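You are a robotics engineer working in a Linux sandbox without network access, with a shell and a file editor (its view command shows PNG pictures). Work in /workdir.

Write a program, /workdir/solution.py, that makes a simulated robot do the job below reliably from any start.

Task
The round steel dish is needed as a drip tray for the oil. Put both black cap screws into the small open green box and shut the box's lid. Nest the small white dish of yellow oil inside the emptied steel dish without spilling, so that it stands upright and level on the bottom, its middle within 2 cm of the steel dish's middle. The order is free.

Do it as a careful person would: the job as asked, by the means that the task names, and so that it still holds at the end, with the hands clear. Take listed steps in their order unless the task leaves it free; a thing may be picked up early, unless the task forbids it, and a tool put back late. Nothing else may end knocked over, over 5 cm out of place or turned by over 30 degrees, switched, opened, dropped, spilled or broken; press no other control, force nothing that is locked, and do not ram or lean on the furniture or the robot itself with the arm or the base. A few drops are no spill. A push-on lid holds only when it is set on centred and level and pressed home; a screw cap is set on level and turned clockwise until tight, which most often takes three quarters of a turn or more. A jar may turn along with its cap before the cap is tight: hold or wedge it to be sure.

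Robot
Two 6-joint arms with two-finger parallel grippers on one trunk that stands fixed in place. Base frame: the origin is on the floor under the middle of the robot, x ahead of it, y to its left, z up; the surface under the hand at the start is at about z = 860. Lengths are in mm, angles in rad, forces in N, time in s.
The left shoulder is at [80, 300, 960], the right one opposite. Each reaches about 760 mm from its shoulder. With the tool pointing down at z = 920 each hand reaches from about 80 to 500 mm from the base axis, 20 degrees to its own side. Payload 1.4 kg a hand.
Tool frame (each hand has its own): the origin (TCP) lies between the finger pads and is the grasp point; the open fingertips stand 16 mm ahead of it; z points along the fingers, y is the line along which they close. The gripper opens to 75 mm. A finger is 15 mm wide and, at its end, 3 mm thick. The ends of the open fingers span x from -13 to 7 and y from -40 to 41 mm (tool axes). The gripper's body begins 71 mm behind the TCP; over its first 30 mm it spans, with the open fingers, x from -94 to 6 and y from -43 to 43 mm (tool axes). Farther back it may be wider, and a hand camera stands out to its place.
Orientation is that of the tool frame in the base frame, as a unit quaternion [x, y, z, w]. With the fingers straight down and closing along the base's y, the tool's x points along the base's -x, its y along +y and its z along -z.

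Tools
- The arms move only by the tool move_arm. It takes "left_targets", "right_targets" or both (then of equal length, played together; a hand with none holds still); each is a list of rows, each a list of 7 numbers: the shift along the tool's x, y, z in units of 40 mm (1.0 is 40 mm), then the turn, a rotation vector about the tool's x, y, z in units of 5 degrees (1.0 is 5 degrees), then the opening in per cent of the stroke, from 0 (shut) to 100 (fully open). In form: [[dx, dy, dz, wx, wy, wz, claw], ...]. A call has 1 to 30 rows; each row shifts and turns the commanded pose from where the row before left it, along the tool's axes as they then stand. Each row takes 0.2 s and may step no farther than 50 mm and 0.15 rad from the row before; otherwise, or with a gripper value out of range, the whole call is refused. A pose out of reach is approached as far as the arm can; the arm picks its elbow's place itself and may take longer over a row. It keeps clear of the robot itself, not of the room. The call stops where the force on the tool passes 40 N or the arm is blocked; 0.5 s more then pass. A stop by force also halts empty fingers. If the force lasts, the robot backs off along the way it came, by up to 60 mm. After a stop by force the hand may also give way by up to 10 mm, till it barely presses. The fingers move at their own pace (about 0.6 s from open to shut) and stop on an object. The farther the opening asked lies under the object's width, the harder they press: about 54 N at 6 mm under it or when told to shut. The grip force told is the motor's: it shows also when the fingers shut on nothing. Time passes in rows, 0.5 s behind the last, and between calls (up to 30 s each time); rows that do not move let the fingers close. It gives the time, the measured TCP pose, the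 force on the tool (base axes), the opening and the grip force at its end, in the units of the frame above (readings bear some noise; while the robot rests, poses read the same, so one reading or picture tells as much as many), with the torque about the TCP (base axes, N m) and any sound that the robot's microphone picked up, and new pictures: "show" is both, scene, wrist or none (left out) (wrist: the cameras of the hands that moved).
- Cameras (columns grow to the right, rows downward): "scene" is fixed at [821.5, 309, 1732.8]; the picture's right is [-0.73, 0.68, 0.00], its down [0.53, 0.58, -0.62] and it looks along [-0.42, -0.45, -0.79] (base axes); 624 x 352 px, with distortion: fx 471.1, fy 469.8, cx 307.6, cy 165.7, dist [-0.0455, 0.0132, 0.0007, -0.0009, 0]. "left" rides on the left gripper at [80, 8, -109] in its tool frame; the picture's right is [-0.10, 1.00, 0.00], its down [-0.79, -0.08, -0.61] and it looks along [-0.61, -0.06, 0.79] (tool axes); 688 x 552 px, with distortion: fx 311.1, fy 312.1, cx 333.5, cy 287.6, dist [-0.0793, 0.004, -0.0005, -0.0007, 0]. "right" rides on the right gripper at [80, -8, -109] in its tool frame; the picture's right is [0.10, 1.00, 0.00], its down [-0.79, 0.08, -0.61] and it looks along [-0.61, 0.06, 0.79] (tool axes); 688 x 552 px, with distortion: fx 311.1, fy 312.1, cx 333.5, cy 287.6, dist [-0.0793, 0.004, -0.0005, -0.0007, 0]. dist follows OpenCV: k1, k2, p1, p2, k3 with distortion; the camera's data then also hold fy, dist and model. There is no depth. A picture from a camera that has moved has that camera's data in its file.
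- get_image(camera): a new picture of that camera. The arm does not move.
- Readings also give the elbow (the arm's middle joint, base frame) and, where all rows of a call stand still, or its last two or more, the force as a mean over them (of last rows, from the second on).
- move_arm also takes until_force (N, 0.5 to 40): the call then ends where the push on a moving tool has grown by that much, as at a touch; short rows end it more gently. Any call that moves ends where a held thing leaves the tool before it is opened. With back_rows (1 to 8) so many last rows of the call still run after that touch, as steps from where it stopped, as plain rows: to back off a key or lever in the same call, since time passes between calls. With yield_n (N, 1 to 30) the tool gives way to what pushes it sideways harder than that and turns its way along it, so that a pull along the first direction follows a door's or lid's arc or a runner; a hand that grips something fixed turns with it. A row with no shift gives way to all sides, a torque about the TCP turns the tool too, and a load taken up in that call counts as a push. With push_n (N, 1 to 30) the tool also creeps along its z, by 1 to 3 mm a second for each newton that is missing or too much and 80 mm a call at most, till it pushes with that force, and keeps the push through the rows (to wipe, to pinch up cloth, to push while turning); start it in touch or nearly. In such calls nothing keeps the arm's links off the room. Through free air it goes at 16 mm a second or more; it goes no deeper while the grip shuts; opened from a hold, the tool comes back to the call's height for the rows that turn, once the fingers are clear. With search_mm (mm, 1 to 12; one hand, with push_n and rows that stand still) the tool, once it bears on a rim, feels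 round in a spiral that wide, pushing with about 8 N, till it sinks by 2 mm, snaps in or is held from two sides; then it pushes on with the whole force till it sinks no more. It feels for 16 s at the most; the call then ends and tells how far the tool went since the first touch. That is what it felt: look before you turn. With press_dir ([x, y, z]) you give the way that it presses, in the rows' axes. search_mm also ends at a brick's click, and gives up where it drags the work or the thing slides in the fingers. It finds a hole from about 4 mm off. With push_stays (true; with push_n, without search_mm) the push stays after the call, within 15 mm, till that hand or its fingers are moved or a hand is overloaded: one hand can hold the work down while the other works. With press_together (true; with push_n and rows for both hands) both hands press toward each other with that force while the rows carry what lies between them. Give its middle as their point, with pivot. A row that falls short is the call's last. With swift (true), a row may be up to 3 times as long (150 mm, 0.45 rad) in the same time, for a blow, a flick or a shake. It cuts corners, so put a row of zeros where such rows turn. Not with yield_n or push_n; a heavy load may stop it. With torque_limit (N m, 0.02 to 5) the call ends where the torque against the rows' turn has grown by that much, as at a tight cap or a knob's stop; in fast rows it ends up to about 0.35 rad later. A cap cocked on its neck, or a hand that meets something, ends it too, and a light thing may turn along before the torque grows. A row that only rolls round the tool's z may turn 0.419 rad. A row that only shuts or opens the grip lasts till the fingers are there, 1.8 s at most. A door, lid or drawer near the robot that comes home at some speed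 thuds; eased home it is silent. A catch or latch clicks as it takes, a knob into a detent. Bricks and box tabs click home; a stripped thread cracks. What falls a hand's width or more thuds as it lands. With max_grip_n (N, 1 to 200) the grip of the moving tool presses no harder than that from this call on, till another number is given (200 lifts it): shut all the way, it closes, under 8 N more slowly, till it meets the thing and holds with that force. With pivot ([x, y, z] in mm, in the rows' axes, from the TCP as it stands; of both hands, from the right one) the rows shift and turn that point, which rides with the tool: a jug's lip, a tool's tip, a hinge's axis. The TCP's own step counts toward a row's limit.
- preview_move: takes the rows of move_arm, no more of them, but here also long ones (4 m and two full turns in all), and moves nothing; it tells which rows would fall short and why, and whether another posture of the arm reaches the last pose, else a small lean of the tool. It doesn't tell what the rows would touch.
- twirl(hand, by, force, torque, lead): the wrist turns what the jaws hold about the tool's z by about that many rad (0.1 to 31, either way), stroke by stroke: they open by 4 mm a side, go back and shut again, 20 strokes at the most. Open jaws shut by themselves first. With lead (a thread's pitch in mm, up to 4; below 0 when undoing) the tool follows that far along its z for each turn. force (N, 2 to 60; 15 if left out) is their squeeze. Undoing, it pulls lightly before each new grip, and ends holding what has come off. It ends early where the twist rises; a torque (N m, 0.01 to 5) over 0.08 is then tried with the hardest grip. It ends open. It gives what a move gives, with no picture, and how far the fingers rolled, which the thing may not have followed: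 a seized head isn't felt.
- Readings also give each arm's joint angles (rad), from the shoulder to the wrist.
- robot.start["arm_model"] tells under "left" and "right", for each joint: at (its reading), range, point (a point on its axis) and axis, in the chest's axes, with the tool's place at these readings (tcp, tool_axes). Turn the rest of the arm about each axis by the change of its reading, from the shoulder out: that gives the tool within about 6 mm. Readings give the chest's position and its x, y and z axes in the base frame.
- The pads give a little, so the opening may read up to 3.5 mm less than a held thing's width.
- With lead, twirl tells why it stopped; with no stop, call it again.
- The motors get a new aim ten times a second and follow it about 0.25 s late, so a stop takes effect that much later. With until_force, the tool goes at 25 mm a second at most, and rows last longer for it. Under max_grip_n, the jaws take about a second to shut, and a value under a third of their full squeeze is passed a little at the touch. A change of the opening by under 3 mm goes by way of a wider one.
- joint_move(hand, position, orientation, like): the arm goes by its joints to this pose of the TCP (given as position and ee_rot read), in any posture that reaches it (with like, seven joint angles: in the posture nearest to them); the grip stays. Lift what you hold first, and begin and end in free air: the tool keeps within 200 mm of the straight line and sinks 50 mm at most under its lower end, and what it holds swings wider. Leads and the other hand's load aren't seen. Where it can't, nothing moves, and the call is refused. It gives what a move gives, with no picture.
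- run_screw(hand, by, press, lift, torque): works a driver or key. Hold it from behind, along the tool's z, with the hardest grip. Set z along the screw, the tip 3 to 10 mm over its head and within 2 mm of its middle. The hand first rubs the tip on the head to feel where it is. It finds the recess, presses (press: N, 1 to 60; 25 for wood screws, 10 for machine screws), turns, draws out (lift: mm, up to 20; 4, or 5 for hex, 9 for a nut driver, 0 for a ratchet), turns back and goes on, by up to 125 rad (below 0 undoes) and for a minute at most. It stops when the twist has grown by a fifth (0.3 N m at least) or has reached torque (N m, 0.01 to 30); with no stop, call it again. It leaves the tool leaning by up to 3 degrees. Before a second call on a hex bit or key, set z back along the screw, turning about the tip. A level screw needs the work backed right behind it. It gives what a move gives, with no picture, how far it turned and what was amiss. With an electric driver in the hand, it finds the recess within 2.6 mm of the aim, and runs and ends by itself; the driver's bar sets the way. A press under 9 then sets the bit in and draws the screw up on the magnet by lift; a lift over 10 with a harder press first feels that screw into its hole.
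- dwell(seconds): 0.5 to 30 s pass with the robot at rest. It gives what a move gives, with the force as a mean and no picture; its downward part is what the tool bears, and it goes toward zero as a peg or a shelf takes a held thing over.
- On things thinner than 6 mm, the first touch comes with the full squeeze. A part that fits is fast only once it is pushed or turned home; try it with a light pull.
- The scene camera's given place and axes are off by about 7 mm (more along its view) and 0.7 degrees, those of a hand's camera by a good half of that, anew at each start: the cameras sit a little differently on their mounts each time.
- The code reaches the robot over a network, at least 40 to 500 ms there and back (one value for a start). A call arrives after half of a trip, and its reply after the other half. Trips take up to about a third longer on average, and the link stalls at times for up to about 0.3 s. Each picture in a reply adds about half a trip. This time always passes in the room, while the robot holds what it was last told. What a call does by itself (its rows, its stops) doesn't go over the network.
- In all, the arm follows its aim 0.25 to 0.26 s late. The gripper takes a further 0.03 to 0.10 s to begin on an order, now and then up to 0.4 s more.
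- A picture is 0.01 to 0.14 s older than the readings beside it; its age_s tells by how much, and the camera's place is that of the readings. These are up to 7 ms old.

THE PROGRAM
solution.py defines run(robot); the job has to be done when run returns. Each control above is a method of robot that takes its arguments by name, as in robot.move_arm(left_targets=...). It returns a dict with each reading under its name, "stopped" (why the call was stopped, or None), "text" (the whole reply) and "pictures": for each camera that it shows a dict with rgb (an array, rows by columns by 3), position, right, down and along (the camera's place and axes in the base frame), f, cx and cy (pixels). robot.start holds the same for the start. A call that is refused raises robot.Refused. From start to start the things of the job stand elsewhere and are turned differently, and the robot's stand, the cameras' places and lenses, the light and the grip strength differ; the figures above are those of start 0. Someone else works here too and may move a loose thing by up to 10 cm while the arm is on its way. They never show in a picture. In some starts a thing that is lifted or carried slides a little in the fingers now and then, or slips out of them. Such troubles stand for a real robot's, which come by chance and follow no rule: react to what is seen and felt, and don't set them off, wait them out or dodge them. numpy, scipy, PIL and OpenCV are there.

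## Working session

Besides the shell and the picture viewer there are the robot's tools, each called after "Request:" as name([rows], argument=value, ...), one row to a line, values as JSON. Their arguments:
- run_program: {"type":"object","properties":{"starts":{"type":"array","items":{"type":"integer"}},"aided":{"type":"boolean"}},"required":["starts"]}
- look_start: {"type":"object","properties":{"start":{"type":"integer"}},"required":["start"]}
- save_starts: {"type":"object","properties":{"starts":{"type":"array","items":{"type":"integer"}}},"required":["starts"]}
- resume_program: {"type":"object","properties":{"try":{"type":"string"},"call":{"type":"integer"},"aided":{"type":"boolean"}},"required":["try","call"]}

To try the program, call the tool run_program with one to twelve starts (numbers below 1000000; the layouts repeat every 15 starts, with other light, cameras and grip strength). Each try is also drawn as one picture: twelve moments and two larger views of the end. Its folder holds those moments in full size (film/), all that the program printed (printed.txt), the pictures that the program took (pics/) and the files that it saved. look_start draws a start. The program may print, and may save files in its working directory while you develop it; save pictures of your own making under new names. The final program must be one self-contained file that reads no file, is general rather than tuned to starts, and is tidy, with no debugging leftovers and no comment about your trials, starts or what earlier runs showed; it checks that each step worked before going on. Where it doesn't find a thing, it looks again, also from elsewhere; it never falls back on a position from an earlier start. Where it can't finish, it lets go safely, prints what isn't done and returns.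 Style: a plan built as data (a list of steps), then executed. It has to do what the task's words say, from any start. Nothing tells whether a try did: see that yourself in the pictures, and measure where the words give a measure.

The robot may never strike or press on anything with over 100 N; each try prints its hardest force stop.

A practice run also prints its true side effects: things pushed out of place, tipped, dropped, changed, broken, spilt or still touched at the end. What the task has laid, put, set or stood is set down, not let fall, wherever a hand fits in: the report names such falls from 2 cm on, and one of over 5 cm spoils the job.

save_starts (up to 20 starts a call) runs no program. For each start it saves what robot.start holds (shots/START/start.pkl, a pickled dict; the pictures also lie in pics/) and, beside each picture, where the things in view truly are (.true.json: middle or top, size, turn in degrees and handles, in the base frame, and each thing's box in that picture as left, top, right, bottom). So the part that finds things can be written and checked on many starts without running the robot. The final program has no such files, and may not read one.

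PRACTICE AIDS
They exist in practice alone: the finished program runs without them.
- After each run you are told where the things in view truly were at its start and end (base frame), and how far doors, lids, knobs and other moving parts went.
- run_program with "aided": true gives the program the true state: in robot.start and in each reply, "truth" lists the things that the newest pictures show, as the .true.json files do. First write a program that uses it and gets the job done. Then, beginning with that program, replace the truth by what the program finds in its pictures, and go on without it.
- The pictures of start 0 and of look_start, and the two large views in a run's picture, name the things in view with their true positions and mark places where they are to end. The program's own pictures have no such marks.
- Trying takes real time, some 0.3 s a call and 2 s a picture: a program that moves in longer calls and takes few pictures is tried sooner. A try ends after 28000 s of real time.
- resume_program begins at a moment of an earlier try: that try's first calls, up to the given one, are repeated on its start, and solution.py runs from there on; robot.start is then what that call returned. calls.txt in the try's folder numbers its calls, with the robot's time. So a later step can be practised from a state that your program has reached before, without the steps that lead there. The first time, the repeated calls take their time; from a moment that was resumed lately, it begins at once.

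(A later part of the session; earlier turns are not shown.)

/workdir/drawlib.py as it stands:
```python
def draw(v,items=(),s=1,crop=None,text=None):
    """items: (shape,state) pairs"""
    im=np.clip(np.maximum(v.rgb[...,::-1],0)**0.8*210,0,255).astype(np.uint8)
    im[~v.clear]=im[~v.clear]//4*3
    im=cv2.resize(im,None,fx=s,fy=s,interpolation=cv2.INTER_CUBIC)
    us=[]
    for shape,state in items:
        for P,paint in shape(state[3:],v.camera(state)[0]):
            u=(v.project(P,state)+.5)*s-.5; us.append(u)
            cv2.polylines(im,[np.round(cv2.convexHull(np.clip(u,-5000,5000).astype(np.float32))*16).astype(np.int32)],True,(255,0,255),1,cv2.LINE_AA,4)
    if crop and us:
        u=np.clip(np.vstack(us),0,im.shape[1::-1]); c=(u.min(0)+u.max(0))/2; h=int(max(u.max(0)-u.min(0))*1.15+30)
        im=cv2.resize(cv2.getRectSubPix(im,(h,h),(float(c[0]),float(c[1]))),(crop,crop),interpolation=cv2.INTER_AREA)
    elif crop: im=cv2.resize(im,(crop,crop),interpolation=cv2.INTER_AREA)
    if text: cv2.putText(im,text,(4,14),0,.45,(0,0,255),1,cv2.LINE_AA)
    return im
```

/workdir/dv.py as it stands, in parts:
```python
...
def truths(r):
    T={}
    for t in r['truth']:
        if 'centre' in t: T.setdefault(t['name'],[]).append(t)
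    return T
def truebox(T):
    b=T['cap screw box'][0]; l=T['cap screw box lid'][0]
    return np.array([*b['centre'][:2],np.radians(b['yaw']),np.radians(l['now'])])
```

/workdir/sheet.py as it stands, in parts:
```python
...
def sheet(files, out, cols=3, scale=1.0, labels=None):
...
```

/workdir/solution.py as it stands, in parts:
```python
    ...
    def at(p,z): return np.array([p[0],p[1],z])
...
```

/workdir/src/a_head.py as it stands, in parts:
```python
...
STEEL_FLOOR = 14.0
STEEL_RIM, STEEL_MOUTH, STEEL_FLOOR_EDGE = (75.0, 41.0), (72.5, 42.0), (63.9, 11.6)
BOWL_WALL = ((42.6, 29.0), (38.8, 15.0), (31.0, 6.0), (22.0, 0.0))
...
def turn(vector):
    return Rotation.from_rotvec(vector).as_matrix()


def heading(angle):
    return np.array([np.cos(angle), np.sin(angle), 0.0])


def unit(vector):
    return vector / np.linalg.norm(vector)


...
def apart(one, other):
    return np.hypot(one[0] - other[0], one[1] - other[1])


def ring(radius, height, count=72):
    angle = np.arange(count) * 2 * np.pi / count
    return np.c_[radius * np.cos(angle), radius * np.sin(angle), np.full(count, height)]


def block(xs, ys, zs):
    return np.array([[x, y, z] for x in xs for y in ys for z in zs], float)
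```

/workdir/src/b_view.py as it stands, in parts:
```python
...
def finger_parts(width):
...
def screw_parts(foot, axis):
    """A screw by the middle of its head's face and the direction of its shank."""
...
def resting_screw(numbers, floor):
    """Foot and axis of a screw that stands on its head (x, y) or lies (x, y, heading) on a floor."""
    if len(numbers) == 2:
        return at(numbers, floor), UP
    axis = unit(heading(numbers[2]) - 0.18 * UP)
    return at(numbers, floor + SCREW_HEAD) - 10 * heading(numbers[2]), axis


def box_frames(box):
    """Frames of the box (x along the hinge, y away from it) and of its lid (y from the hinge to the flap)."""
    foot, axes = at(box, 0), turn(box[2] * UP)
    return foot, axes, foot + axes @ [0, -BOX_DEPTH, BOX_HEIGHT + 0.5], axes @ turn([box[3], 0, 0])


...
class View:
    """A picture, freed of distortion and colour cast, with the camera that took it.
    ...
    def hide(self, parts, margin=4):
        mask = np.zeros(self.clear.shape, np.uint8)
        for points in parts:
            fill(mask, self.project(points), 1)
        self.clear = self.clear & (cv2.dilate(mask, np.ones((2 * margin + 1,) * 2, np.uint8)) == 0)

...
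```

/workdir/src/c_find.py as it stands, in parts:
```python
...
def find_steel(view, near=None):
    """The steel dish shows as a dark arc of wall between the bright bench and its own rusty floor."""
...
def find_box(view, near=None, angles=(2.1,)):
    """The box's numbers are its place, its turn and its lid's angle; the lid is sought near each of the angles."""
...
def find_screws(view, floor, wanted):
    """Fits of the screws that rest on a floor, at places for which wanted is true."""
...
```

View /workdir/pics/a.png

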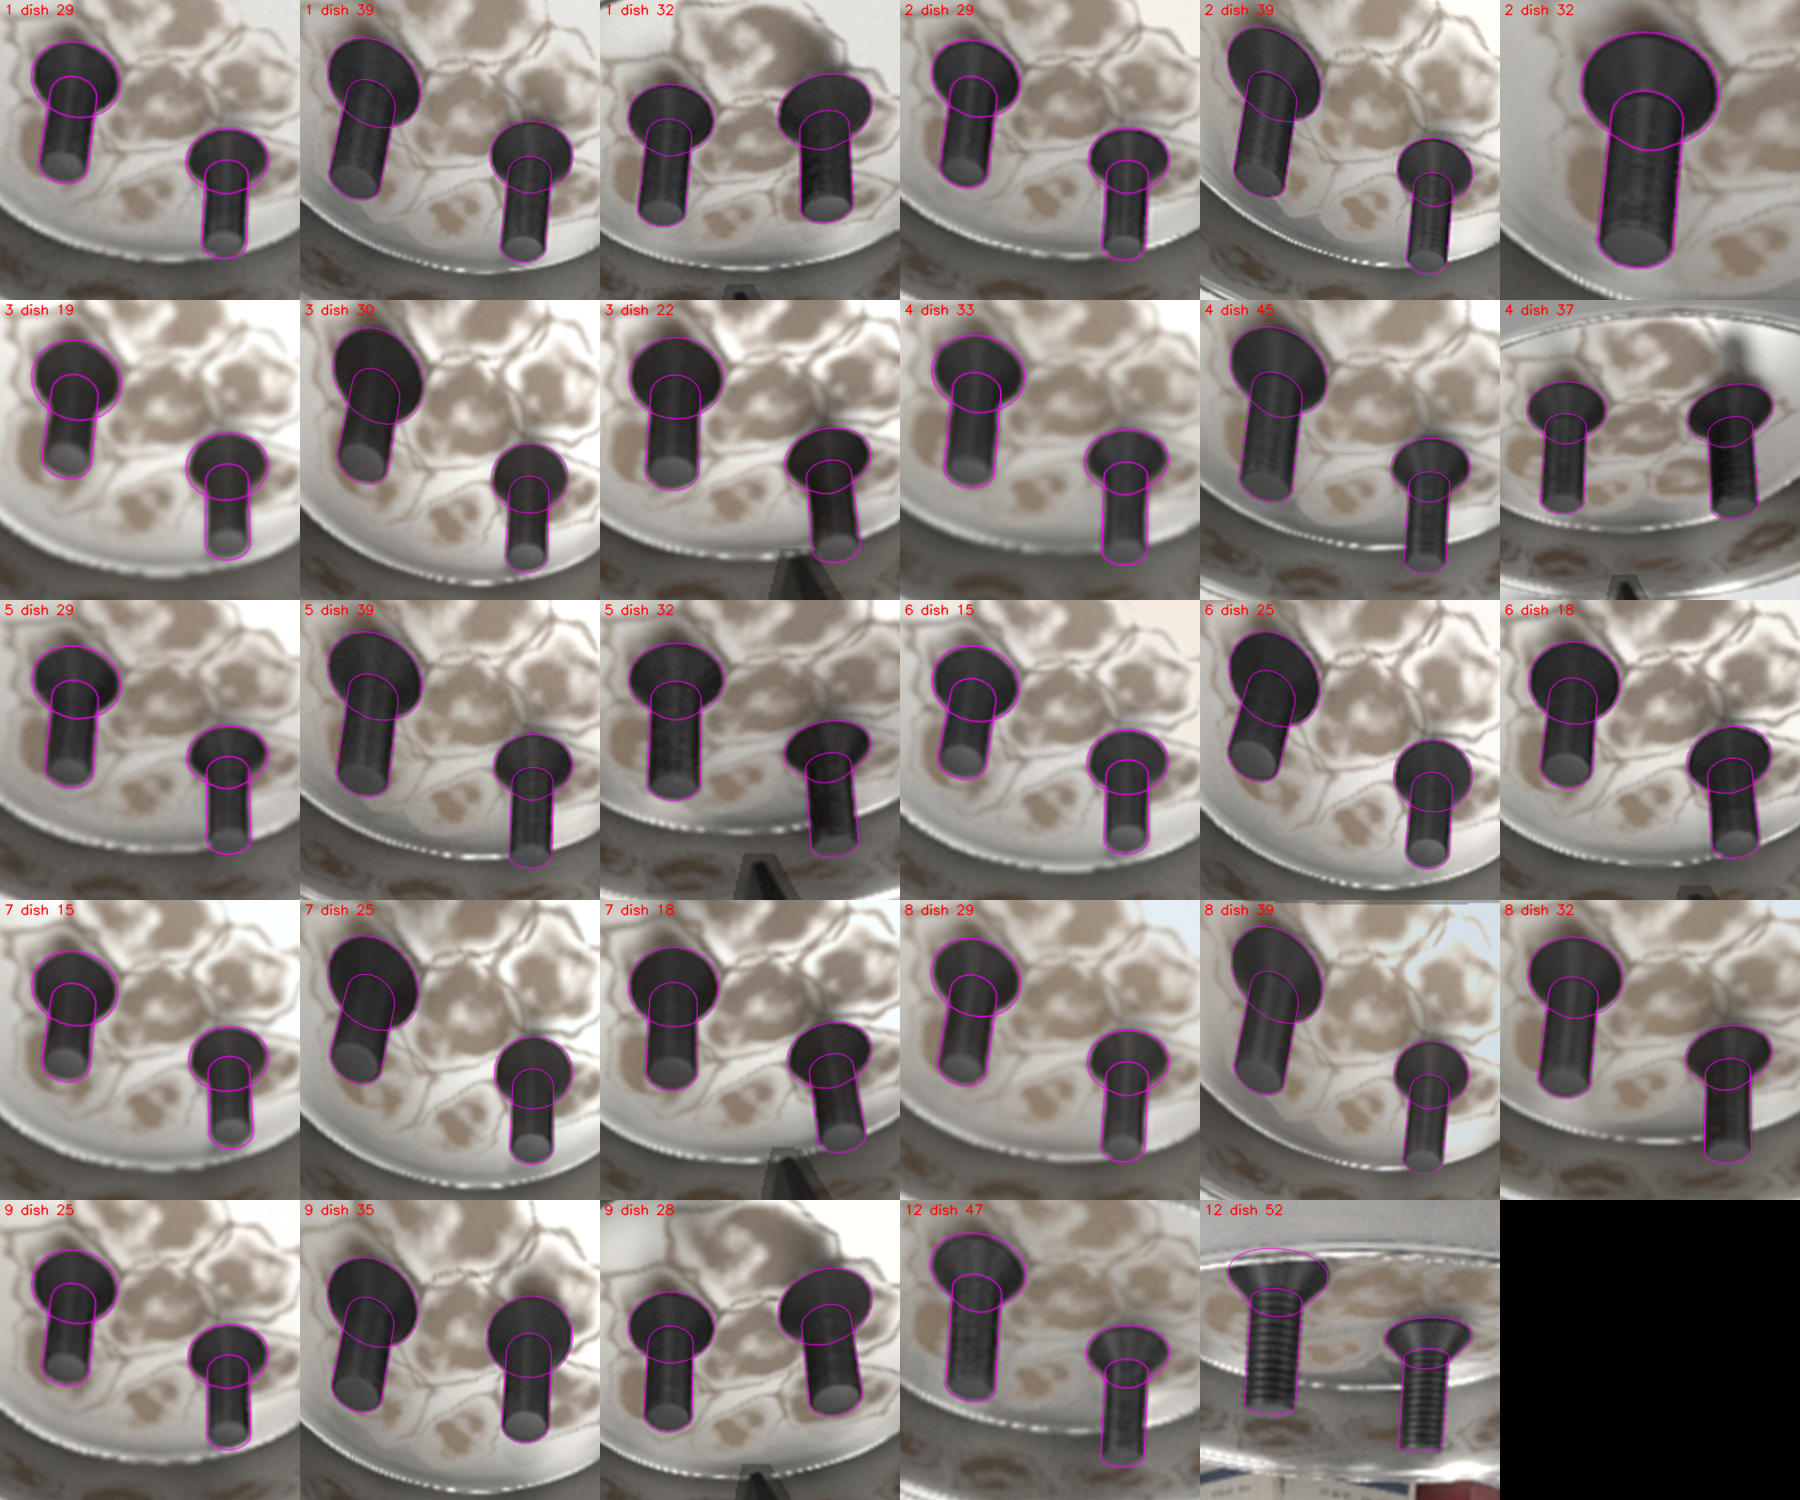

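```bash
cd /workdir; sed -i 's/(75.0, 41.0), (72.5, 42.0), (63.9, 11.6)/(75.0, 42.0), (72.5, 43.0), (63.9, 12.6)/' src/a_head.py; python - <<'E'
from dv import *
for i in range(15):
    T=truths({'truth':json.load(open(f'shots/{i}/pics/000_scene.true.json'))['things']})
    b=truebox(T); d=b[:2]-[60,-300]; az=np.arctan2(d[1],d[0]); u=b[2]-np.pi/2
    s=np.array(T['steel parts dish'][0]['centre'][:2]); o=np.array(T['dish of linseed oil'][0]['centre'][:2])
    print(i,'box',b[:2],'dist %.0f'%np.hypot(*d),'phi %.0f'%((np.degrees(u-az)+180)%360-180),'| steel',s,'R %.0f L %.0f'%(np.hypot(*(s-[60,-300])),np.hypot(*(s-[60,300]))),'| oil',o,'L %.0f'%np.hypot(*(o-[60,300])),'gap %.0f'%(np.hypot(*(o-s))-75-42.5), 'box-steel %.0f'%(np.hypot(*(b[:2]-s))))
E
```

```text
0 box [ 562. -306.] dist 502 phi -130 | steel [530.   0.] R 558 L 558 | oil [500. 144.] L 467 gap 30 box-steel 308
1 box [ 520. -284.] dist 460 phi 144 | steel [580. -50.] R 577 L 627 | oil [543. 115.] L 517 gap 52 box-steel 242
2 box [ 624. -350.] dist 566 phi -39 | steel [580. -50.] R 577 L 627 | oil [541. 118.] L 514 gap 55 box-steel 303
3 box [ 556. -238.] dist 500 phi -14 | steel [530. -50.] R 532 L 586 | oil [435. 261.] L 377 gap 208 box-steel 190
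4 box [ 684. -193.] dist 633 phi 13 | steel [580.   0.] R 600 L 600 | oil [485. 163.] L 447 gap 71 box-steel 219
5 box [ 542. -290.] dist 482 phi 102 | steel [580. -50.] R 577 L 627 | oil [625. 128.] L 591 gap 66 box-steel 243
6 box [ 682. -243.] dist 625 phi 86 | steel [ 530. -100.] R 511 L 617 | oil [511. 176.] L 468 gap 159 box-steel 209
7 box [ 509. -405.] dist 461 phi 71 | steel [ 530. -100.] R 511 L 617 | oil [560. 122.] L 531 gap 107 box-steel 306
8 box [ 610. -268.] dist 551 phi -120 | steel [580. -50.] R 577 L 627 | oil [457. 117.] L 437 gap 90 box-steel 220
9 box [ 713. -343.] dist 654 phi -175 | steel [ 580. -100.] R 557 L 656 | oil [610.  62.] L 599 gap 47 box-steel 277
10 box [ 565. -344.] dist 507 phi -33 | steel [580. -50.] R 577 L 627 | oil [493. 254.] L 435 gap 199 box-steel 294
11 box [ 558. -242.] dist 501 phi 100 | steel [480. -50.] R 489 L 547 | oil [543. 207.] L 492 gap 147 box-steel 207
12 box [ 504. -171.] dist 462 phi 44 | steel [630.  50.] R 669 L 622 | oil [652. 258.] L 593 gap 92 box-steel 254
13 box [ 618. -303.] dist 558 phi 77 | steel [580. -50.] R 577 L 627 | oil [621. 248.] L 563 gap 183 box-steel 256
14 box [ 578. -291.] dist 518 phi -167 | steel [480. -50.] R 489 L 547 | oil [492. 157.] L 455 gap 90 box-steel 260
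```

```bash
cd /workdir; cat > src/d_hand.py <<'E'

# ---------------------------------------------------------------- the hands
# A pose is a position and a matrix whose columns are the tool's axes.

def aim(azimuth, tilt, roll=0.0):
    """Tool axes that lean from straight down toward an azimuth; at no roll the fingers close across it."""
    return turn(azimuth * UP) @ turn([0, -tilt, 0]) @ np.diag([-1.0, 1.0, -1.0]) @ turn([0, 0, roll])


def angle_between(axes, other):
    return Rotation.from_matrix(axes.T @ other).magnitude()


def along_edges(points, step=4.0):
    """Points along the open line through some points."""
    return np.vstack([np.linspace(a, b, 2 + int(np.linalg.norm(b - a) / step)) for a, b in zip(points, points[1:])])


def body_parts(width):
    return [block((-94, 10), (-width / 2 - 25, width / 2 + 25), (-62, -90)), block((-94, 10), (-50, 50), (-65, -100))]


def hand_points(width):
    """Points on the fingers, the gripper's body, the camera and the wrist, in the tool frame."""
    lines = [along_edges(np.array([[cut[x], side * (width / 2 + outer * cut[3]), cut[0]] for cut in FINGER]))
             for side in (-1, 1) for x in (1, 2) for outer in (0, 1)]
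    lines += [along_edges(np.array([[-6, y, 16], [6, y, 16]])) for y in (-width / 2 - 2, width / 2 + 2)]
    half = max(50, width / 2 + 25)
    lines += [along_edges(np.array([[x, -half, -64], [x, half, -64]]), 10) for x in np.linspace(-94, 10, 8)]
    lines += [ring(22, 0, 12) @ turn(axis) + [88, 0, -116] for axis in np.pi / 2 * np.eye(3)]
    lines += [along_edges(np.array([[10, 0, -110], [80, 0, -110]]), 10)]
    lines += [ring(50, z, 16) + [-44, 0, 0] for z in (-110, -150, -190)]
    return np.vstack(lines)


class Hand:
    def __init__(self, robot, side):
        self.robot, self.side, self.reading = robot, side, robot.start
        self.shoulder = np.array([60.0, 300.0 if side == "left" else -300.0, 960.0])
        self.level, self.levelled_at = np.zeros(3), None
        self.opening = 75.0
        self.mount = self.find_mount(robot.start["pictures"][side])

    def read_pose(self):
        return (np.array(self.reading[self.side + "_position"], float),
                Rotation.from_quat(self.reading[self.side + "_ee_rot"]).as_matrix())

    @property
    def position(self):
        return self.read_pose()[0] + self.level[2] * UP

    @property
    def axes(self):
        return turn([*self.level[:2], 0]) @ self.read_pose()[1]

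    @property
    def width(self):
        return self.reading[self.side + "_grip_width"]

    def as_read(self, position, axes):
        return position - self.level[2] * UP, turn([*self.level[:2], 0]).T @ axes

    def azimuth(self, place):
        return np.arctan2(place[1] - self.shoulder[1], place[0] - self.shoulder[0])

    def reaches(self, position, axes, bend=0.4):
        """Whether the arm takes a pose with its elbow bent and its wrist's joints inside their ranges."""
        position, axes = self.as_read(position, axes)
        wrist = position - axes @ [44.4, 0, 166] - self.shoulder
        out = unit(wrist * [1, 1, 0])
        side = np.cross(UP, out)
        link = unit(axes[:, 2] - side * (axes[:, 2] @ side))
        joint = wrist - 74.1 * link - 20 * out
        cosine = (joint @ joint - 264.0 ** 2 - 252.2 ** 2) / (2 * 264.0 * 252.2)
        if not -0.6 < cosine < np.cos(bend):
            return False
        forearm = np.arctan2(joint[2], joint @ out) - np.arctan2(264 * np.sqrt(1 - cosine ** 2), 252.2 + 264 * cosine)
        pitch = forearm - np.arctan2(link[2], link @ out) - 0.235
        back = np.cross(link, side)
        roll = np.arctan2(axes[:, 1] @ back, -axes[:, 0] @ back)
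        return abs(pitch) < 1.45 and abs(axes[:, 2] @ side) < 0.95 and abs(roll) < 1.95

    def find_mount(self, picture):
        """The camera's true place and axes in the tool frame, from the outlines of the fingers."""
        view, (position, axes) = View(picture), self.read_pose()
        view.eye = view.pivot = axes.T @ (view.eye - position)
        view.axes, view.level_spread = axes.T @ view.axes, np.full(3, 1e-5)
        view.clear[int(view.lens[1, 2]) + 90:] = False

        def shape(error, eye):
            return [((points - eye) @ turn(error[3:]).T + eye + error[:3], "black") for points in finger_parts(self.width)]

        error = view.fit(shape, np.zeros(9), [4, 4, 4, 0.004, 0.004, 0.004], (20, 14, 10, 8, 5, 3, 2)).state[3:]
        return view.eye - turn(error[3:]).T @ error[:3], turn(error[3:]).T @ view.axes

    def look(self, held=()):
        """A view from the hand, with the hand itself and the held parts (tool frame) masked."""
        view = View(self.robot.get_image(camera=self.side)["pictures"][self.side])
        position, axes = self.read_pose()
        view.eye, view.axes, view.pivot = position + axes @ self.mount[0], axes @ self.mount[1], position
        doubt = 1.0
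        if self.levelled_at is not None:
            moved = np.linalg.norm(position - self.levelled_at[0]) + 200 * angle_between(axes, self.levelled_at[1])
            doubt = min(0.25 + moved / 300, 1.0)
        view.close, view.level, view.level_spread = True, self.level, doubt * np.array([0.05, 0.05, 8.0])
        parts = finger_parts(self.width) + body_parts(self.width) + list(held)
        view.hide([points @ view_axes.T + origin for points in parts for origin, view_axes in [(self.position, self.axes)]])
        return view

    def adopt(self, fit):
        """Takes over the level that a fit found, and gives the thing's numbers."""
        self.level, self.levelled_at = fit.state[:3], self.read_pose()
        return fit.state[3:]

    def run_rows(self, rows, **options):
        for first in range(0, len(rows), 30):
            self.reading = self.robot.move_arm(**{self.side + "_targets": rows[first:first + 30]}, **options)
            if self.reading["stopped"]:
                return False
        return True

    def move(self, poses, pace=30.0, **options):
        """Goes through poses in straight lines, at so many mm a row; tells whether nothing stopped it."""
        rows, (position, axes) = [], self.read_pose()
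        for goal, goal_axes in (self.as_read(*pose) for pose in poses):
            spin = Rotation.from_matrix(axes.T @ goal_axes).as_rotvec()
            count = 1 + int(max(np.linalg.norm(goal - position), 300 * np.linalg.norm(spin)) / pace)
            for _ in range(count):
                shift = axes.T @ (goal - position) / count
                rows.append([*(shift / 40).tolist(), *(np.degrees(spin) / count / 5).tolist(), self.opening / 0.75])
                axes = axes @ turn(spin / count)
            position = goal
        return self.run_rows(rows, **options)

    def settle(self, position, axes, pace=15.0, within=1.5, **options):
        """Goes to a pose and makes up for what the soft joints leave of the way."""
        for _ in range(5):
            if np.linalg.norm(self.position - position) < within and angle_between(self.axes, axes) < 0.02:
                break
            if not self.move([(position, axes)], pace, **options):
                return False
        return True

    def grip(self, opening, **options):
        self.opening = float(opening)
        return self.run_rows([[0.0] * 6 + [self.opening / 0.75]] * 2, **options)

E
cat > src/e_room.py <<'E'

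# ---------------------------------------------------------------- keeping clear
# An obstacle is a list of posts: x, y, top and radius.

def posts(points, radius=1.0):
    return np.c_[points, np.full(len(points), radius)]


def steel_posts(place):
    return np.vstack([posts(ring(*circle, 120) + at(place, 0), 1.5) for circle in ((74, 42), (70, 28), (66, 17))]
                     + [posts([at(place, STEEL_FLOOR)], 66)])


def bowl_posts(place):
    return posts([at(place, BOWL_RIM[1] + 1)], BOWL_WALL[0][0])


def screw_posts(foot, axis):
    lying = np.hypot(axis[0], axis[1])
    return np.array([[*(foot + run * axis + radius * lying * UP), radius] for run, radius in
                     ((2, 12), (7, 8), (12, 6.5), (19, 6.5), (26, 6.5), (SCREW_LENGTH - 5 * lying, 6.5))])


def box_posts(box):
    foot, axes, hinge, lid_axes = box_frames(box)
    corners = np.array([[-1, -1], [1, -1], [1, 1], [-1, 1], [-1, -1]]) * [BOX_HALF - 1, BOX_DEPTH - 1]
    walls = along_edges(np.c_[corners, np.full(5, BOX_HEIGHT)], 2) @ axes.T + foot
    across = np.linspace(1 - BOX_HALF, BOX_HALF - 1, 19)
    lid = np.vstack([block(across, np.linspace(0, LID_LENGTH, 15), (0,)),
                     block(across[1:-1], (FLAP_AT,), np.linspace(0, -FLAP_DEPTH, 4))]) @ lid_axes.T + hinge
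    return np.vstack([posts(walls, 1.5), posts(lid), posts([at(box, 2)], 27)])


class Terrain:
    """The heights of the obstacles over the bench, each widened by a margin and raised by a gap."""
    CORNER = np.array([100.0, -800.0])

    def __init__(self, obstacles, margin, gap=0.0):
        self.tops = np.full((1600, 900), BENCH + gap, np.float32)
        every = np.vstack([np.zeros((0, 4)), *obstacles])
        for x, y, top, radius in every[np.argsort(every[:, 2])]:
            middle = np.round(16 * ([x, y] - self.CORNER)).astype(int).tolist()
            cv2.circle(self.tops, middle, int(16 * (radius + margin)), float(top + gap), -1, shift=4)

    def lowest(self, places, points):
        """The least height, over each of the places, of an origin that carries points which must stay clear."""
        cells = np.round(np.asarray(places)[..., None, :2] + points[:, :2] - self.CORNER).astype(int)
        cells = np.clip(cells, 0, np.array(self.tops.shape[::-1]) - 1)
        return (self.tops[cells[..., 1], cells[..., 0]] - points[:, 2]).max(-1)

E
cat > devhooks.py <<'E'

# ---------------------------------------------------------------- DEV HOOKS (not in the final program)
import pickle as _pk, os as _os, traceback as _tb
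exec(open('/workdir/drawlib.py').read())
np.set_printoptions(suppress=True, precision=1, linewidth=200, legacy='1.25')
_LOG = open('dbg.txt', 'w'); _N = [0]; _REC = []; _TRUTH = {}
def dbg(*a):
    print(*a, file=_LOG, flush=True)
class _Robot:
    def __init__(s, r):
        s._r = r; s.start = r.start; s.Refused = r.Refused; s.n = 0; s.note(r.start)
    def note(s, reply):
        T = {}
        for t in reply.get('truth', []) or []:
            if 'centre' in t: T.setdefault(t['name'], []).append(t)
        _TRUTH.update(T); return T
    def __getattr__(s, k):
        f = getattr(s._r, k)
        def g(**kw):
            reply = f(**kw); s.n += 1; s.note(reply)
            if k == 'move_arm':
                for side in ('left', 'right'):
                    rows = kw.get(side + '_targets')
                    if rows:
                        txt = reply['text']; snd = [l for l in txt.split('\n') if 'sound' in l.lower() or 'heard' in l.lower()]
                        dbg(f"#{s.n} t{reply['time_s']:.1f} {side[0]} {len(rows)}r {np.linalg.norm(np.array(rows)[:,:3].sum(0))*40:.1f}mm ->", np.array(reply[side + '_position']),
                            'F', np.array(reply[side + '_ft_force']), 'w', reply[side + '_grip_width'], reply['stopped'] or '', *snd)
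            return reply
        return g
_look = Hand.look
def _look2(self, *a, **k):
    v = _look(self, *a, **k); _N[0] += 1; v.number = _N[0]
    _pk.dump(dict(rgb=v.rgb.astype(np.float16), clear=np.packbits(v.clear), **{k: getattr(v, k) for k in ('lens', 'eye', 'axes', 'pivot', 'close', 'level', 'level_spread')},
                  pose=self.read_pose(), width=self.width, side=self.side, truth=dict(_TRUTH)), open(f'v{_N[0]:02d}.pkl', 'wb'))
    cv2.imwrite(f'v{_N[0]:02d}.jpg', draw(v, text=f'{_N[0]}'))
    return v
Hand.look = _look2
def _show(v, items):
    n = getattr(v, 'number', 0); v.items = getattr(v, 'items', []) + items
    cv2.imwrite(f'v{n:02d}.jpg', draw(v, v.items, text=f'{n}'))
def _wrap(name, shape):
    f = globals()[name]
    def g(view, *a, **k):
        r = f(view, *a, **k); fits = r if isinstance(r, list) else [r] if r else []
        sh = shape(*a, **k)
        dbg(f"  v{getattr(view, 'number', 0)} {name}", *[f"lv {np.degrees(x.state[:2])} {x.state[2]:.1f} n {x.state[3:5]} {np.degrees(x.state[5:])} m{x.match:.2f}/{x.count}" for x in fits] or ['NONE'])
        _show(view, [(sh, x.state) for x in fits])
        return r
    globals()[name] = g
_wrap('find_steel', lambda *a, **k: steel_shape); _wrap('find_bowl', lambda *a, **k: bowl_shape); _wrap('find_box', lambda *a, **k: box_shape)
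_wrap('find_screws', lambda floor, *a, **k: (lambda n, e: screw_parts(*resting_screw(n, floor))))
def tr(*names):
    for n in names:
        for t in _TRUTH.get(n, []): dbg('   TRUE', n, t['centre'], t.get('yaw', ''), t.get('tilt', ''), t.get('now', ''))
_run = run
def run(robot):
    try: _run(_Robot(robot))
    except Exception: dbg(_tb.format_exc()); raise
E
cat > build.sh <<'E'
#!/bin/bash
# build.sh final | dev | exp FILE
cd /workdir
case $1 in
 final) cat src/[a-y]*.py > solution.py;;
 dev) cat src/[a-y]*.py devhooks.py > solution.py;;
 exp) cat src/[a-y]*.py $2 devhooks.py > solution.py;;
esac
python -m py_compile solution.py
E
chmod +x build.sh
cat > e1.py <<'E'
def tilt_for(h, ps, az, roll=0, lo=0.2):
    for t in np.arange(lo, 1.4, .02):
        if all(h.reaches(p, aim(az, t, roll)) for p in ps): return t
def run(robot):
    v = View(robot.start['pictures']['scene'])
    steel = find_steel(v).state[3:]; box = find_box(v).state[3:]
    h = Hand(robot, 'right')
    az = h.azimuth(steel); p = at(steel, 130) - 50 * heading(az)
    h.opening = 40
    h.move([(h.position + 130 * UP, aim(0, .3)), (p, aim(az, tilt_for(h, [p], az)))], 40)
    v = h.look(); steel = h.adopt(find_steel(v, steel)); v.level = h.level; v.level_spread = np.array([.01, .01, 2])
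    S = find_screws(v, STEEL_FLOOR, lambda q: apart(q, steel) < 75)
    s = min((f.state[3:] for f in S), key=lambda q: apart(q, h.shoulder))
    az = h.azimuth(s); top = at(s, 14 + 26)
    R = aim(az, tilt_for(h, [top + 45 * UP], az, lo=.3))
    grasp = lambda s: at(s, 14 + 26) - R @ [-1, 0, 10]
    for back in (45, 20, 0):
        h.settle(grasp(s) + back * UP, R)
        v = h.look(); f = find_steel(v, steel)
        if f: steel = h.adopt(f); v.level = h.level
        v.level_spread = np.array([.01, .01, 2])
        S = find_screws(v, STEEL_FLOOR, lambda q: apart(q, steel) < 75)
        if S and back: s = h.adopt(min(S, key=lambda f: apart(f.state[3:], s)))
        dbg('aim err', h.position - grasp(s) - back * UP); tr('cap screw')
    h.grip(0); dbg(h.reading['text'])
    h.look(); tr('cap screw')
    h.move([(h.position + 30 * UP, R)], 10)
    h.look(); tr('cap screw', 'steel parts dish')
    az = h.azimuth(box); p = at(box, 150) - 40 * heading(az); R2 = aim(az, tilt_for(h, [p], az))
    h.move([(h.position + 20 * UP, R), (p, R2)], 25)
    v = h.look(); box = h.adopt(find_box(v, box)); tr('cap screw', 'cap screw box', 'cap screw box lid')
    R2 = aim(az, tilt_for(h, [at(box, 120)], az, lo=.3))
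    for z in (115, 90, 60, 42):
        h.settle(at(box, z) - R2 @ [-1, 0, 10] + 4 * heading(az), R2)
        v = h.look(); f = find_box(v, box); tr('cap screw', 'cap screw box', 'cap screw box lid')
        if f and z > 70: box = h.adopt(f)
    h.grip(19); h.look(); tr('cap screw')
    h.move([(h.position + 80 * UP, R2)], 15); v = h.look(); box = h.adopt(find_box(v, box)); tr('cap screw', 'cap screw box', 'cap screw box lid')
    h.grip(0)
    foot, axes, hinge, _ = box_frames(box)
    tip = lambda a, r=42: hinge + axes @ turn([a, 0, 0]) @ [0, r, 8]
    R3 = aim(az, tilt_for(h, [tip(2.4) + 60 * UP, tip(0) + 60 * UP], az, lo=.3))
    pose = lambda q: q - R3 @ [0, 0, 14]
    h.move([(h.position * [1, 1, 0] + 1010 * UP, R3), (pose(tip(2.6)) * [1, 1, 0] + 1010 * UP, R3)], 20)
    h.settle(pose(tip(2.6)), R3)
    for a in (2.1, 1.8, 1.5, 1.2, .9, .6, .3, .1):
        h.move([(pose(tip(a)), R3)], 6)
        h.look(); dbg('angle', np.degrees(a)); tr('cap screw box', 'cap screw box lid')
    h.move([(h.position + 50 * UP - 30 * heading(az), R3)], 15)
    v = h.look(); find_box(v, box, (0, .4, 1)); tr('cap screw box', 'cap screw box lid')
    robot.dwell(seconds=5); h.look(); tr('cap screw box', 'cap screw box lid')
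E
./build.sh exp e1.py
```

```text
(no output)
```

Request:
run_program(starts=[0], aided=true)

```text
start 0: the program ran to its end; ended at 84 s after 65 calls; force stops 0; side effects: screw box was pushed out of place; picture: runs/005_start0/film.png
truly, at the start (base frame, mm): cap screw middle [530.0, 25.0, 890.0], turned -90.0 degrees; cap screw box top [562.0, -306.0, 862.0], turned -41.0 degrees; cap screw middle [530.0, -25.0, 890.0], turned -90.0 degrees; cap screw box lid middle [534.0, -339.0, 941.0], turned to 120.0 degrees (shut 0.0, open 150.0); dish of linseed oil middle [500.0, 144.0, 875.0], turned -85.0 degrees; parts dish top [530.0, 0.0, 874.0], turned -90.0 degrees; cap screw box middle [562.0, -306.0, 887.0], turned -41.0 degrees; button middle [706.0, -350.0, 884.0], slid to -0.0 (shut 0.0, open 2.0); lock washer box lid middle [703.0, 249.0, 903.0], turned to -0.0 degrees (shut 0.0, open 150.0); lock washer box middle [705.0, 249.0, 881.0], turned -100.0 degrees; wood moisture meter middle [725.0, -350.0, 872.0], turned -90.0 degrees; steel parts dish middle [530.0, 0.0, 881.0], turned -90.0 degrees; taper plug box middle [743.0, 144.0, 887.0], turned -91.0 degrees; taper plug box lid middle [745.0, 144.0, 914.0], turned to -0.0 degrees (shut 0.0, open 150.0); parts scale tare button middle [689.0, -565.0, 879.0], slid to -0.0 (shut 0.0, open 2.0); parts scale middle [775.0, -510.0, 869.0], turned -90.0 degrees
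truly, at the end (base frame, mm): cap screw middle [530.0, 25.0, 890.0], turned -90.0 degrees; cap screw box top [635.0, -213.0, 862.0], turned -35.0 degrees; cap screw middle [623.0, -220.0, 878.0], turned -112.0 degrees; cap screw box lid middle [604.0, -257.0, 930.0], turned to 149.7 degrees (shut 0.0, open 150.0); dish of linseed oil middle [500.0, 144.0, 875.0], turned -85.0 degrees; parts dish top [530.0, 0.0, 874.0], turned -90.0 degrees; cap screw box middle [635.0, -213.0, 887.0], turned -35.0 degrees; button middle [706.0, -350.0, 884.0], slid to -0.0 (shut 0.0, open 2.0); wood moisture meter middle [725.0, -350.0, 872.0], turned -90.0 degrees; lock washer box lid middle [703.0, 249.0, 903.0], turned to -0.0 degrees (shut 0.0, open 150.0); lock washer box middle [705.0, 249.0, 881.0], turned -100.0 degrees; steel parts dish middle [530.0, 0.0, 881.0], turned -90.0 degrees; parts scale tare button middle [689.0, -565.0, 879.0], slid to -0.0 (shut 0.0, open 2.0); parts scale middle [775.0, -510.0, 869.0], turned -90.0 degrees; sanding block middle [880.0, -335.0, 875.0], turned -10.0 degrees; taper plug box middle [743.0, 144.0, 887.0], turned -91.0 degrees
truly, parts that move: cap screw box lid turns from 0 (shut) to 150 (open) degrees: 120 at the start, 120 to 150 on the way, 149.7 at the end; button slides from 0 (shut) to 2 (open) mm: -0 at the start, -0 to -0 on the way, -0 at the end; lock washer box lid turns from 0 (shut) to 150 (open) degrees: -0 at the start, -0 to -0 on the way, -0 at the end; taper plug box lid turns from 0 (shut) to 150 (open) degrees: -0 at the start, -0 to -0 on the way, -0 at the end; parts scale tare button slides from 0 (shut) to 2 (open) mm: -0 at the start, -0 to -0 on the way, -0 at the end; clamp arm turns from 0 (shut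) to 90 (open) degrees: -0 at the start, -0 to -0 on the way, -0 at the end; clamp lever turns from 0 (shut) to 40 (open) degrees: -0 at the start, -0 to -0 on the way, -0 at the end
```

```bash
cd /workdir; cat runs/005_start0/dbg.txt | cut -c1-200; cat > vs.py <<'E'
import sys,glob,cv2
from sheet import sheet
run=sys.argv[1]; d=glob.glob(f'/workdir/runs/{run}')[-1]
ns=[]
for a in sys.argv[2].split(','):
    lo,_,hi=a.partition('-'); ns+=range(int(lo),int(hi or lo)+1)
s=float(sys.argv[3]) if len(sys.argv)>3 else .6
ims=[]
for n in ns:
    i=cv2.imread(f'{d}/v{n:02d}.jpg')
    if i is not None: ims.append(i[20:440,130:630])
sheet(ims,'/workdir/pics/a.png',min(len(ims),int(1600/(500*s))),s,ns)
E
python vs.py '005*' 1-22
```

```text
  v0 find_steel lv [-0.  0.] 0.6 n [532.   -9.5] [] m0.90/145
  v0 find_box lv [-0.  0.] 0.0 n [ 563.9 -315.1] [318.2 115.1] m0.99/91
#1 t3.8 r 11r 278.3mm -> [490.7 -38.2 991.1] F [-10.7  -7.   -5.2] w 39.9 
  v1 find_steel lv [-2.3  2.5] -3.6 n [533.1   8.1] [] m0.78/224
  v1 find_screws lv [-2.3  2.4] -2.9 n [532.6 -17.1] [] m1.00/57 lv [-2.3  2.4] -3.3 n [534.1  33.6] [] m1.00/45
#3 t7.3 r 4r 53.7mm -> [524.  -16.9 957.3] F [-8.5 -4.2 -2.4] w 39.9 
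#4 t8.4 r 1r 5.0mm -> [528.9 -18.4 957.3] F [-1.2 -0.2  0.7] w 39.9 
#5 t9.4 r 1r 1.7mm -> [527.2 -20.2 950.4] F [5.7 3.2 1.5] w 39.9 
#6 t10.4 r 1r 6.7mm -> [528.1 -20.  952.2] F [-10.   -4.6  -5.1] w 39.9 
#7 t11.4 r 1r 4.9mm -> [528.9 -19.8 960.3] F [-3.6 -0.7 -3.1] w 39.9 
  v2 find_steel lv [-2.4  2.6] -6.9 n [533.4   7.5] [] m0.78/231
  v2 find_screws lv [-2.5  2.6] -6.0 n [533.1 -17.7] [] m1.00/78
aim err [0.4 0.7 0.8]
   TRUE cap screw [530.0, 25.0, 890.0] -90.0 0 
   TRUE cap screw [530.0, -25.0, 890.0] -90.0 0 
#9 t14.0 r 2r 25.8mm -> [528.1 -20.9 932.7] F [11.   7.7  2.6] w 39.9 
#10 t15.0 r 1r 1.9mm -> [528.4 -21.1 932.8] F [-0.4  1.5 -1.6] w 39.9 
#11 t15.9 r 1r 1.8mm -> [529.2 -20.4 933.9] F [ 2.8  1.6 -0.5] w 39.9 
  v3 find_steel lv [-3.   3.2] -6.6 n [532.3   6.7] [] m0.75/216
  v3 find_screws lv [-2.9  3.2] -6.4 n [532.4 -17.7] [] m1.00/85 lv [-2.9  3.2] -6.2 n [533.9  32.7] [] m0.96/59
aim err [ 1.3  0.1 -1. ]
   TRUE cap screw [530.0, 25.0, 890.0] -90.0 0 
   TRUE cap screw [530.0, -25.0, 890.0] -90.0 0 
#13 t19.5 r 2r 19.1mm -> [528.4 -20.4 916.4] F [10.8  6.5  1.1] w 39.9 
#14 t20.5 r 1r 1.6mm -> [527.7 -20.6 917.2] F [-2.5 -1.6 -1.7] w 39.9 
#15 t21.5 r 1r 2.3mm -> [527.6 -20.2 917.2] F [-0.5 -0.1 -1.5] w 39.9 
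#16 t22.4 r 1r 2.3mm -> [528.2 -20.2 917.4] F [0.  0.7 0.5] w 39.9 
#17 t23.4 r 1r 2.5mm -> [528.3 -20.4 917.1] F [-4.6 -2.6 -1.7] w 39.9 
  v4 find_steel lv [-2.6  3. ] -6.7 n [532.    7.7] [] m0.64/207
  v4 find_screws lv [-2.5  3. ] -5.8 n [532.4 -17. ] [] m0.94/89 lv [-2.5  3. ] -6.6 n [533.2  32.8] [] m1.00/37
aim err [0.4 0.1 1.9]
   TRUE cap screw [530.0, 25.0, 890.0] -90.0 0 
   TRUE cap screw [530.0, -25.0, 890.0] -90.0 0 
#19 t27.6 r 2r 0.0mm -> [528.2 -19.9 917.3] F [-2.5 -0.7  0.6] w 11.0 
time_s: 27.6
left_position: [395.5, 302.8, 887.8]
left_ee_rot: [-0.001, 1.0, 0.003, -0.002]
left_ft_force: [0.6, -0.2, 0.0]
left_mean force: [-0.23, -0.02, 0.01]
left_ft_torque: [0.0, -0.01, -0.04]
left_grip_width: 74.9
left_gripper_force: 0.1
left_joint angles: [-0.005, 0.463, 0.0, 1.623, 1.059, 1.576, -0.003]
left_elbow: [197.9, 300.9, 1196.0]
right_position: [528.2, -19.9, 917.3]
right_ee_rot: [-0.255, 0.929, 0.079, 0.255]
right_ft_force: [-2.5, -0.7, 0.6]
right_mean force: [-2.23, -1.45, -0.02]
right_ft_torque: [0.0, -0.02, -0.03]
right_grip_width: 11.0
right_gripper_force: 53.6
right_joint angles: [0.534, 0.791, 0.0, 1.019, 0.792, 1.552, 0.002]
right_elbow: [239.2, -194.0, 1145.9]
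right joints allow a turn about the tool's z of: [2.094, -2.094]
chest position: [-0.1, -0.2, 959.9]
chest axes: [[1.0, 0.0, 0.0], [0.0, 1.0, 0.0], [0.0, 0.0, 1.0]]
   TRUE cap screw [530.0, 25.0, 890.0] -90.0 0 
   TRUE cap screw [530.0, -25.0, 890.0] -90.0 0 
#21 t29.8 r 4r 30.0mm -> [528.4 -20.5 949.9] F [-9.3 -4.9 -3.3] w 11.0 
   TRUE cap screw [530.0, 25.0, 890.0] -90.0 0 
   TRUE cap screw [531.0, -27.0, 923.0] -90.0 0 
   TRUE steel parts dish [530.0, 0.0, 881.0] -90.0 0 
#23 t33.7 r 13r 297.7mm -> [ 525.8 -313.2 1016.4] F [-10.3   1.1  -5.9] w 11.0 
  v7 find_box lv [-1.   3.1] -1.8 n [ 565.8 -309.9] [317.  118.6] m0.79/265
   TRUE cap screw [530.0, 25.0, 890.0] -90.0 0 
   TRUE cap screw [522.0, -312.0, 994.0] -122.0 12 
   TRUE cap screw box [562.0, -306.0, 887.0] -41.0 0 
   TRUE cap screw box lid [534.0, -339.0, 941.0]   120.0
#25 t36.1 r 4r 50.1mm -> [ 562.8 -311.4  983.3] F [ 7.7 -0.6  2.5] w 11.0 
#26 t37.1 r 1r 3.9mm -> [ 567.  -310.   989.5] F [ 8.5 -1.3  3.3] w 11.0 
#27 t38.1 r 1r 4.0mm -> [ 563.8 -309.   974.9] F [ 8.8 -0.8  1.6] w 11.0 
#28 t39.2 r 1r 11.1mm -> [ 567.  -308.9  988.5] F [15.2 -0.6  4.5] w 11.0 
#29 t40.2 r 1r 3.3mm -> [ 565.2 -310.   985.3] F [ 8.5 -0.2  2.3] w 11.0 
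  v8 find_box lv [-1.   3.3] -4.3 n [ 566.  -307.3] [317.1 119. ] m0.74/331
   TRUE cap screw [530.0, 25.0, 890.0] -90.0 0 
   TRUE cap screw [562.0, -309.0, 960.0] -123.0 7 
   TRUE cap screw box [562.0, -306.0, 887.0] -41.0 0 
   TRUE cap screw box lid [534.0, -339.0, 941.0]   120.0
#31 t43.1 r 2r 22.2mm -> [ 564.6 -308.7  962.3] F [13.9 -1.2  3.4] w 11.0 
#32 t44.0 r 1r 2.0mm -> [ 565.1 -307.   962.5] F [ 3.9 -0.7  0.1] w 11.0 
  v9 find_box lv [-0.8  3.2] -4.5 n [ 565.2 -305.6] [317.3 119.1] m0.82/327
   TRUE cap screw [530.0, 25.0, 890.0] -90.0 0 
   TRUE cap screw [563.0, -308.0, 938.0] -123.0 7 
   TRUE cap screw box [562.0, -306.0, 887.0] -41.0 0 
   TRUE cap screw box lid [534.0, -339.0, 941.0]   120.0
#34 t45.9 r 2r 29.1mm -> [ 565.6 -305.9  934.3] F [13.9 -0.2  2.7] w 11.0 
  v10 find_box lv [-0.5  3. ] -4.8 n [ 565.5 -304.9] [317.2 121. ] m0.74/323
   TRUE cap screw [530.0, 25.0, 890.0] -90.0 0 
   TRUE cap screw [563.0, -307.0, 910.0] -123.0 7 
   TRUE cap screw box [562.0, -306.0, 887.0] -41.0 0 
   TRUE cap screw box lid [534.0, -339.0, 941.0]   120.0
#36 t48.5 r 2r 18.8mm -> [ 564.2 -304.8  914. ] F [ 7.3 -0.5  1.3] w 11.0 
#37 t49.5 r 1r 1.8mm -> [ 564.2 -305.3  915.2] F [-1.5  0.2 -2.5] w 11.0 
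  v11 find_box lv [-1.   3.8] -4.8 n [ 564.2 -305.7] [317.2 119. ] m0.92/189
   TRUE cap screw [530.0, 25.0, 890.0] -90.0 0 
   TRUE cap screw [563.0, -306.0, 891.0] -123.0 7 
   TRUE cap screw box [562.0, -306.0, 887.0] -41.0 0 
   TRUE cap screw box lid [534.0, -339.0, 941.0]   120.0
#39 t51.5 r 2r 0.0mm -> [ 564.3 -305.2  915.4] F [-0.2 -0.3 -2.2] w 19.0 
   TRUE cap screw [530.0, 25.0, 890.0] -90.0 0 
   TRUE cap screw [557.0, -305.0, 878.0] -124.0 0 
#41 t53.9 r 6r 80.0mm -> [ 563.9 -305.4 1007.1] F [-11.3  -0.3  -5.6] w 19.0 
  v13 find_box lv [-1.   3.2] -3.3 n [ 565.9 -307.3] [317.  118.9] m0.80/319
   TRUE cap screw [530.0, 25.0, 890.0] -90.0 0 
   TRUE cap screw [557.0, -305.0, 878.0] -124.0 0 
   TRUE cap screw box [562.0, -306.0, 887.0] -41.0 0 
   TRUE cap screw box lid [534.0, -339.0, 941.0]   120.0
#43 t56.4 r 2r 0.0mm -> [ 564.7 -305.6 1008.8] F [-3.4  0.4 -0.7] w 0.0 
#44 t58.2 r 5r 72.4mm -> [ 515.5 -356.1 1007.8] F [12.  -0.9  5.3] w 0.0 
#45 t60.0 r 5r 62.3mm -> [ 513.9 -357.2  944.7] F [ 9.9 -0.6  1.4] w 0.0 
#46 t61.5 r 4r 22.0mm -> [ 520.7 -348.8  969. ] F [-6.3  1.  -2.4] w 0.0 
angle 120.32113697747289
   TRUE cap screw box [576.0, -290.0, 887.0] -39.0 0 
   TRUE cap screw box lid [543.0, -330.0, 933.0]   142.8
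#48 t63.3 r 3r 12.3mm -> [ 529.7 -340.3  969.8] F [-9.6  0.8 -3.3] w 0.0 
angle 103.13240312354819
   TRUE cap screw box [580.0, -286.0, 887.0] -39.0 0 
   TRUE cap screw box lid [547.0, -327.0, 932.0]   144.0
#50 t65.1 r 3r 12.7mm -> [ 538.  -332.8  973.5] F [-0.6  0.2  0.3] w 0.0 
angle 85.94366926962348
   TRUE cap screw box [584.0, -281.0, 887.0] -38.0 0 
   TRUE cap screw box lid [552.0, -322.0, 932.0]   143.9
#52 t67.1 r 3r 13.9mm -> [ 546.8 -321.   972.6] F [-11.6  -0.4  -3.8] w 0.0 
angle 68.75493541569878
   TRUE cap screw box [593.0, -270.0, 887.0] -39.0 0 
   TRUE cap screw box lid [560.0, -311.0, 931.0]   147.7
#54 t68.8 r 2r 12.0mm -> [ 555.5 -313.9  971.4] F [-7.7  0.  -2.5] w 0.0 
angle 51.56620156177409
   TRUE cap screw box [601.0, -261.0, 887.0] -37.0 0 
   TRUE cap screw box lid [568.0, -304.0, 930.0]   150.0
#56 t70.7 r 3r 14.8mm -> [ 558.8 -305.6  960.1] F [-9.9 -0.9 -3. ] w 0.0 
angle 34.37746770784939
   TRUE cap screw box [613.0, -245.0, 893.0] -39.0 13 
   TRUE cap screw box lid [574.0, -293.0, 922.0]   150.0
#58 t72.5 r 3r 13.7mm -> [ 566.4 -300.3  949.8] F [-3.   0.1 -0.2] w 0.0 
angle 17.188733853924695
   TRUE cap screw box [622.0, -232.0, 895.0] -37.0 21 
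   TRUE cap screw box lid [583.0, -285.0, 916.0]   150.0
#60 t74.2 r 2r 8.0mm -> [ 573.  -298.1  947.4] F [ 7.  -0.8  3.7] w 0.0 
angle 5.729577951308233
   TRUE cap screw box [627.0, -225.0, 896.0] -35.0 23 
   TRUE cap screw box lid [589.0, -279.0, 914.0]   150.0
#62 t76.3 r 4r 58.3mm -> [ 544.5 -296.5  978.5] F [ 3.1  0.1 -2.1] w 0.0 
  v22 find_box lv [-0.7  2.7] -4.7 n [ 641.8 -214. ] [53.7 40.7] m0.70/223
   TRUE cap screw box [635.0, -213.0, 887.0] -35.0 0 
   TRUE cap screw box lid [604.0, -257.0, 930.0]   149.7
   TRUE cap screw box [635.0, -213.0, 887.0] -35.0 0 
   TRUE cap screw box lid [604.0, -257.0, 930.0]   149.7
```

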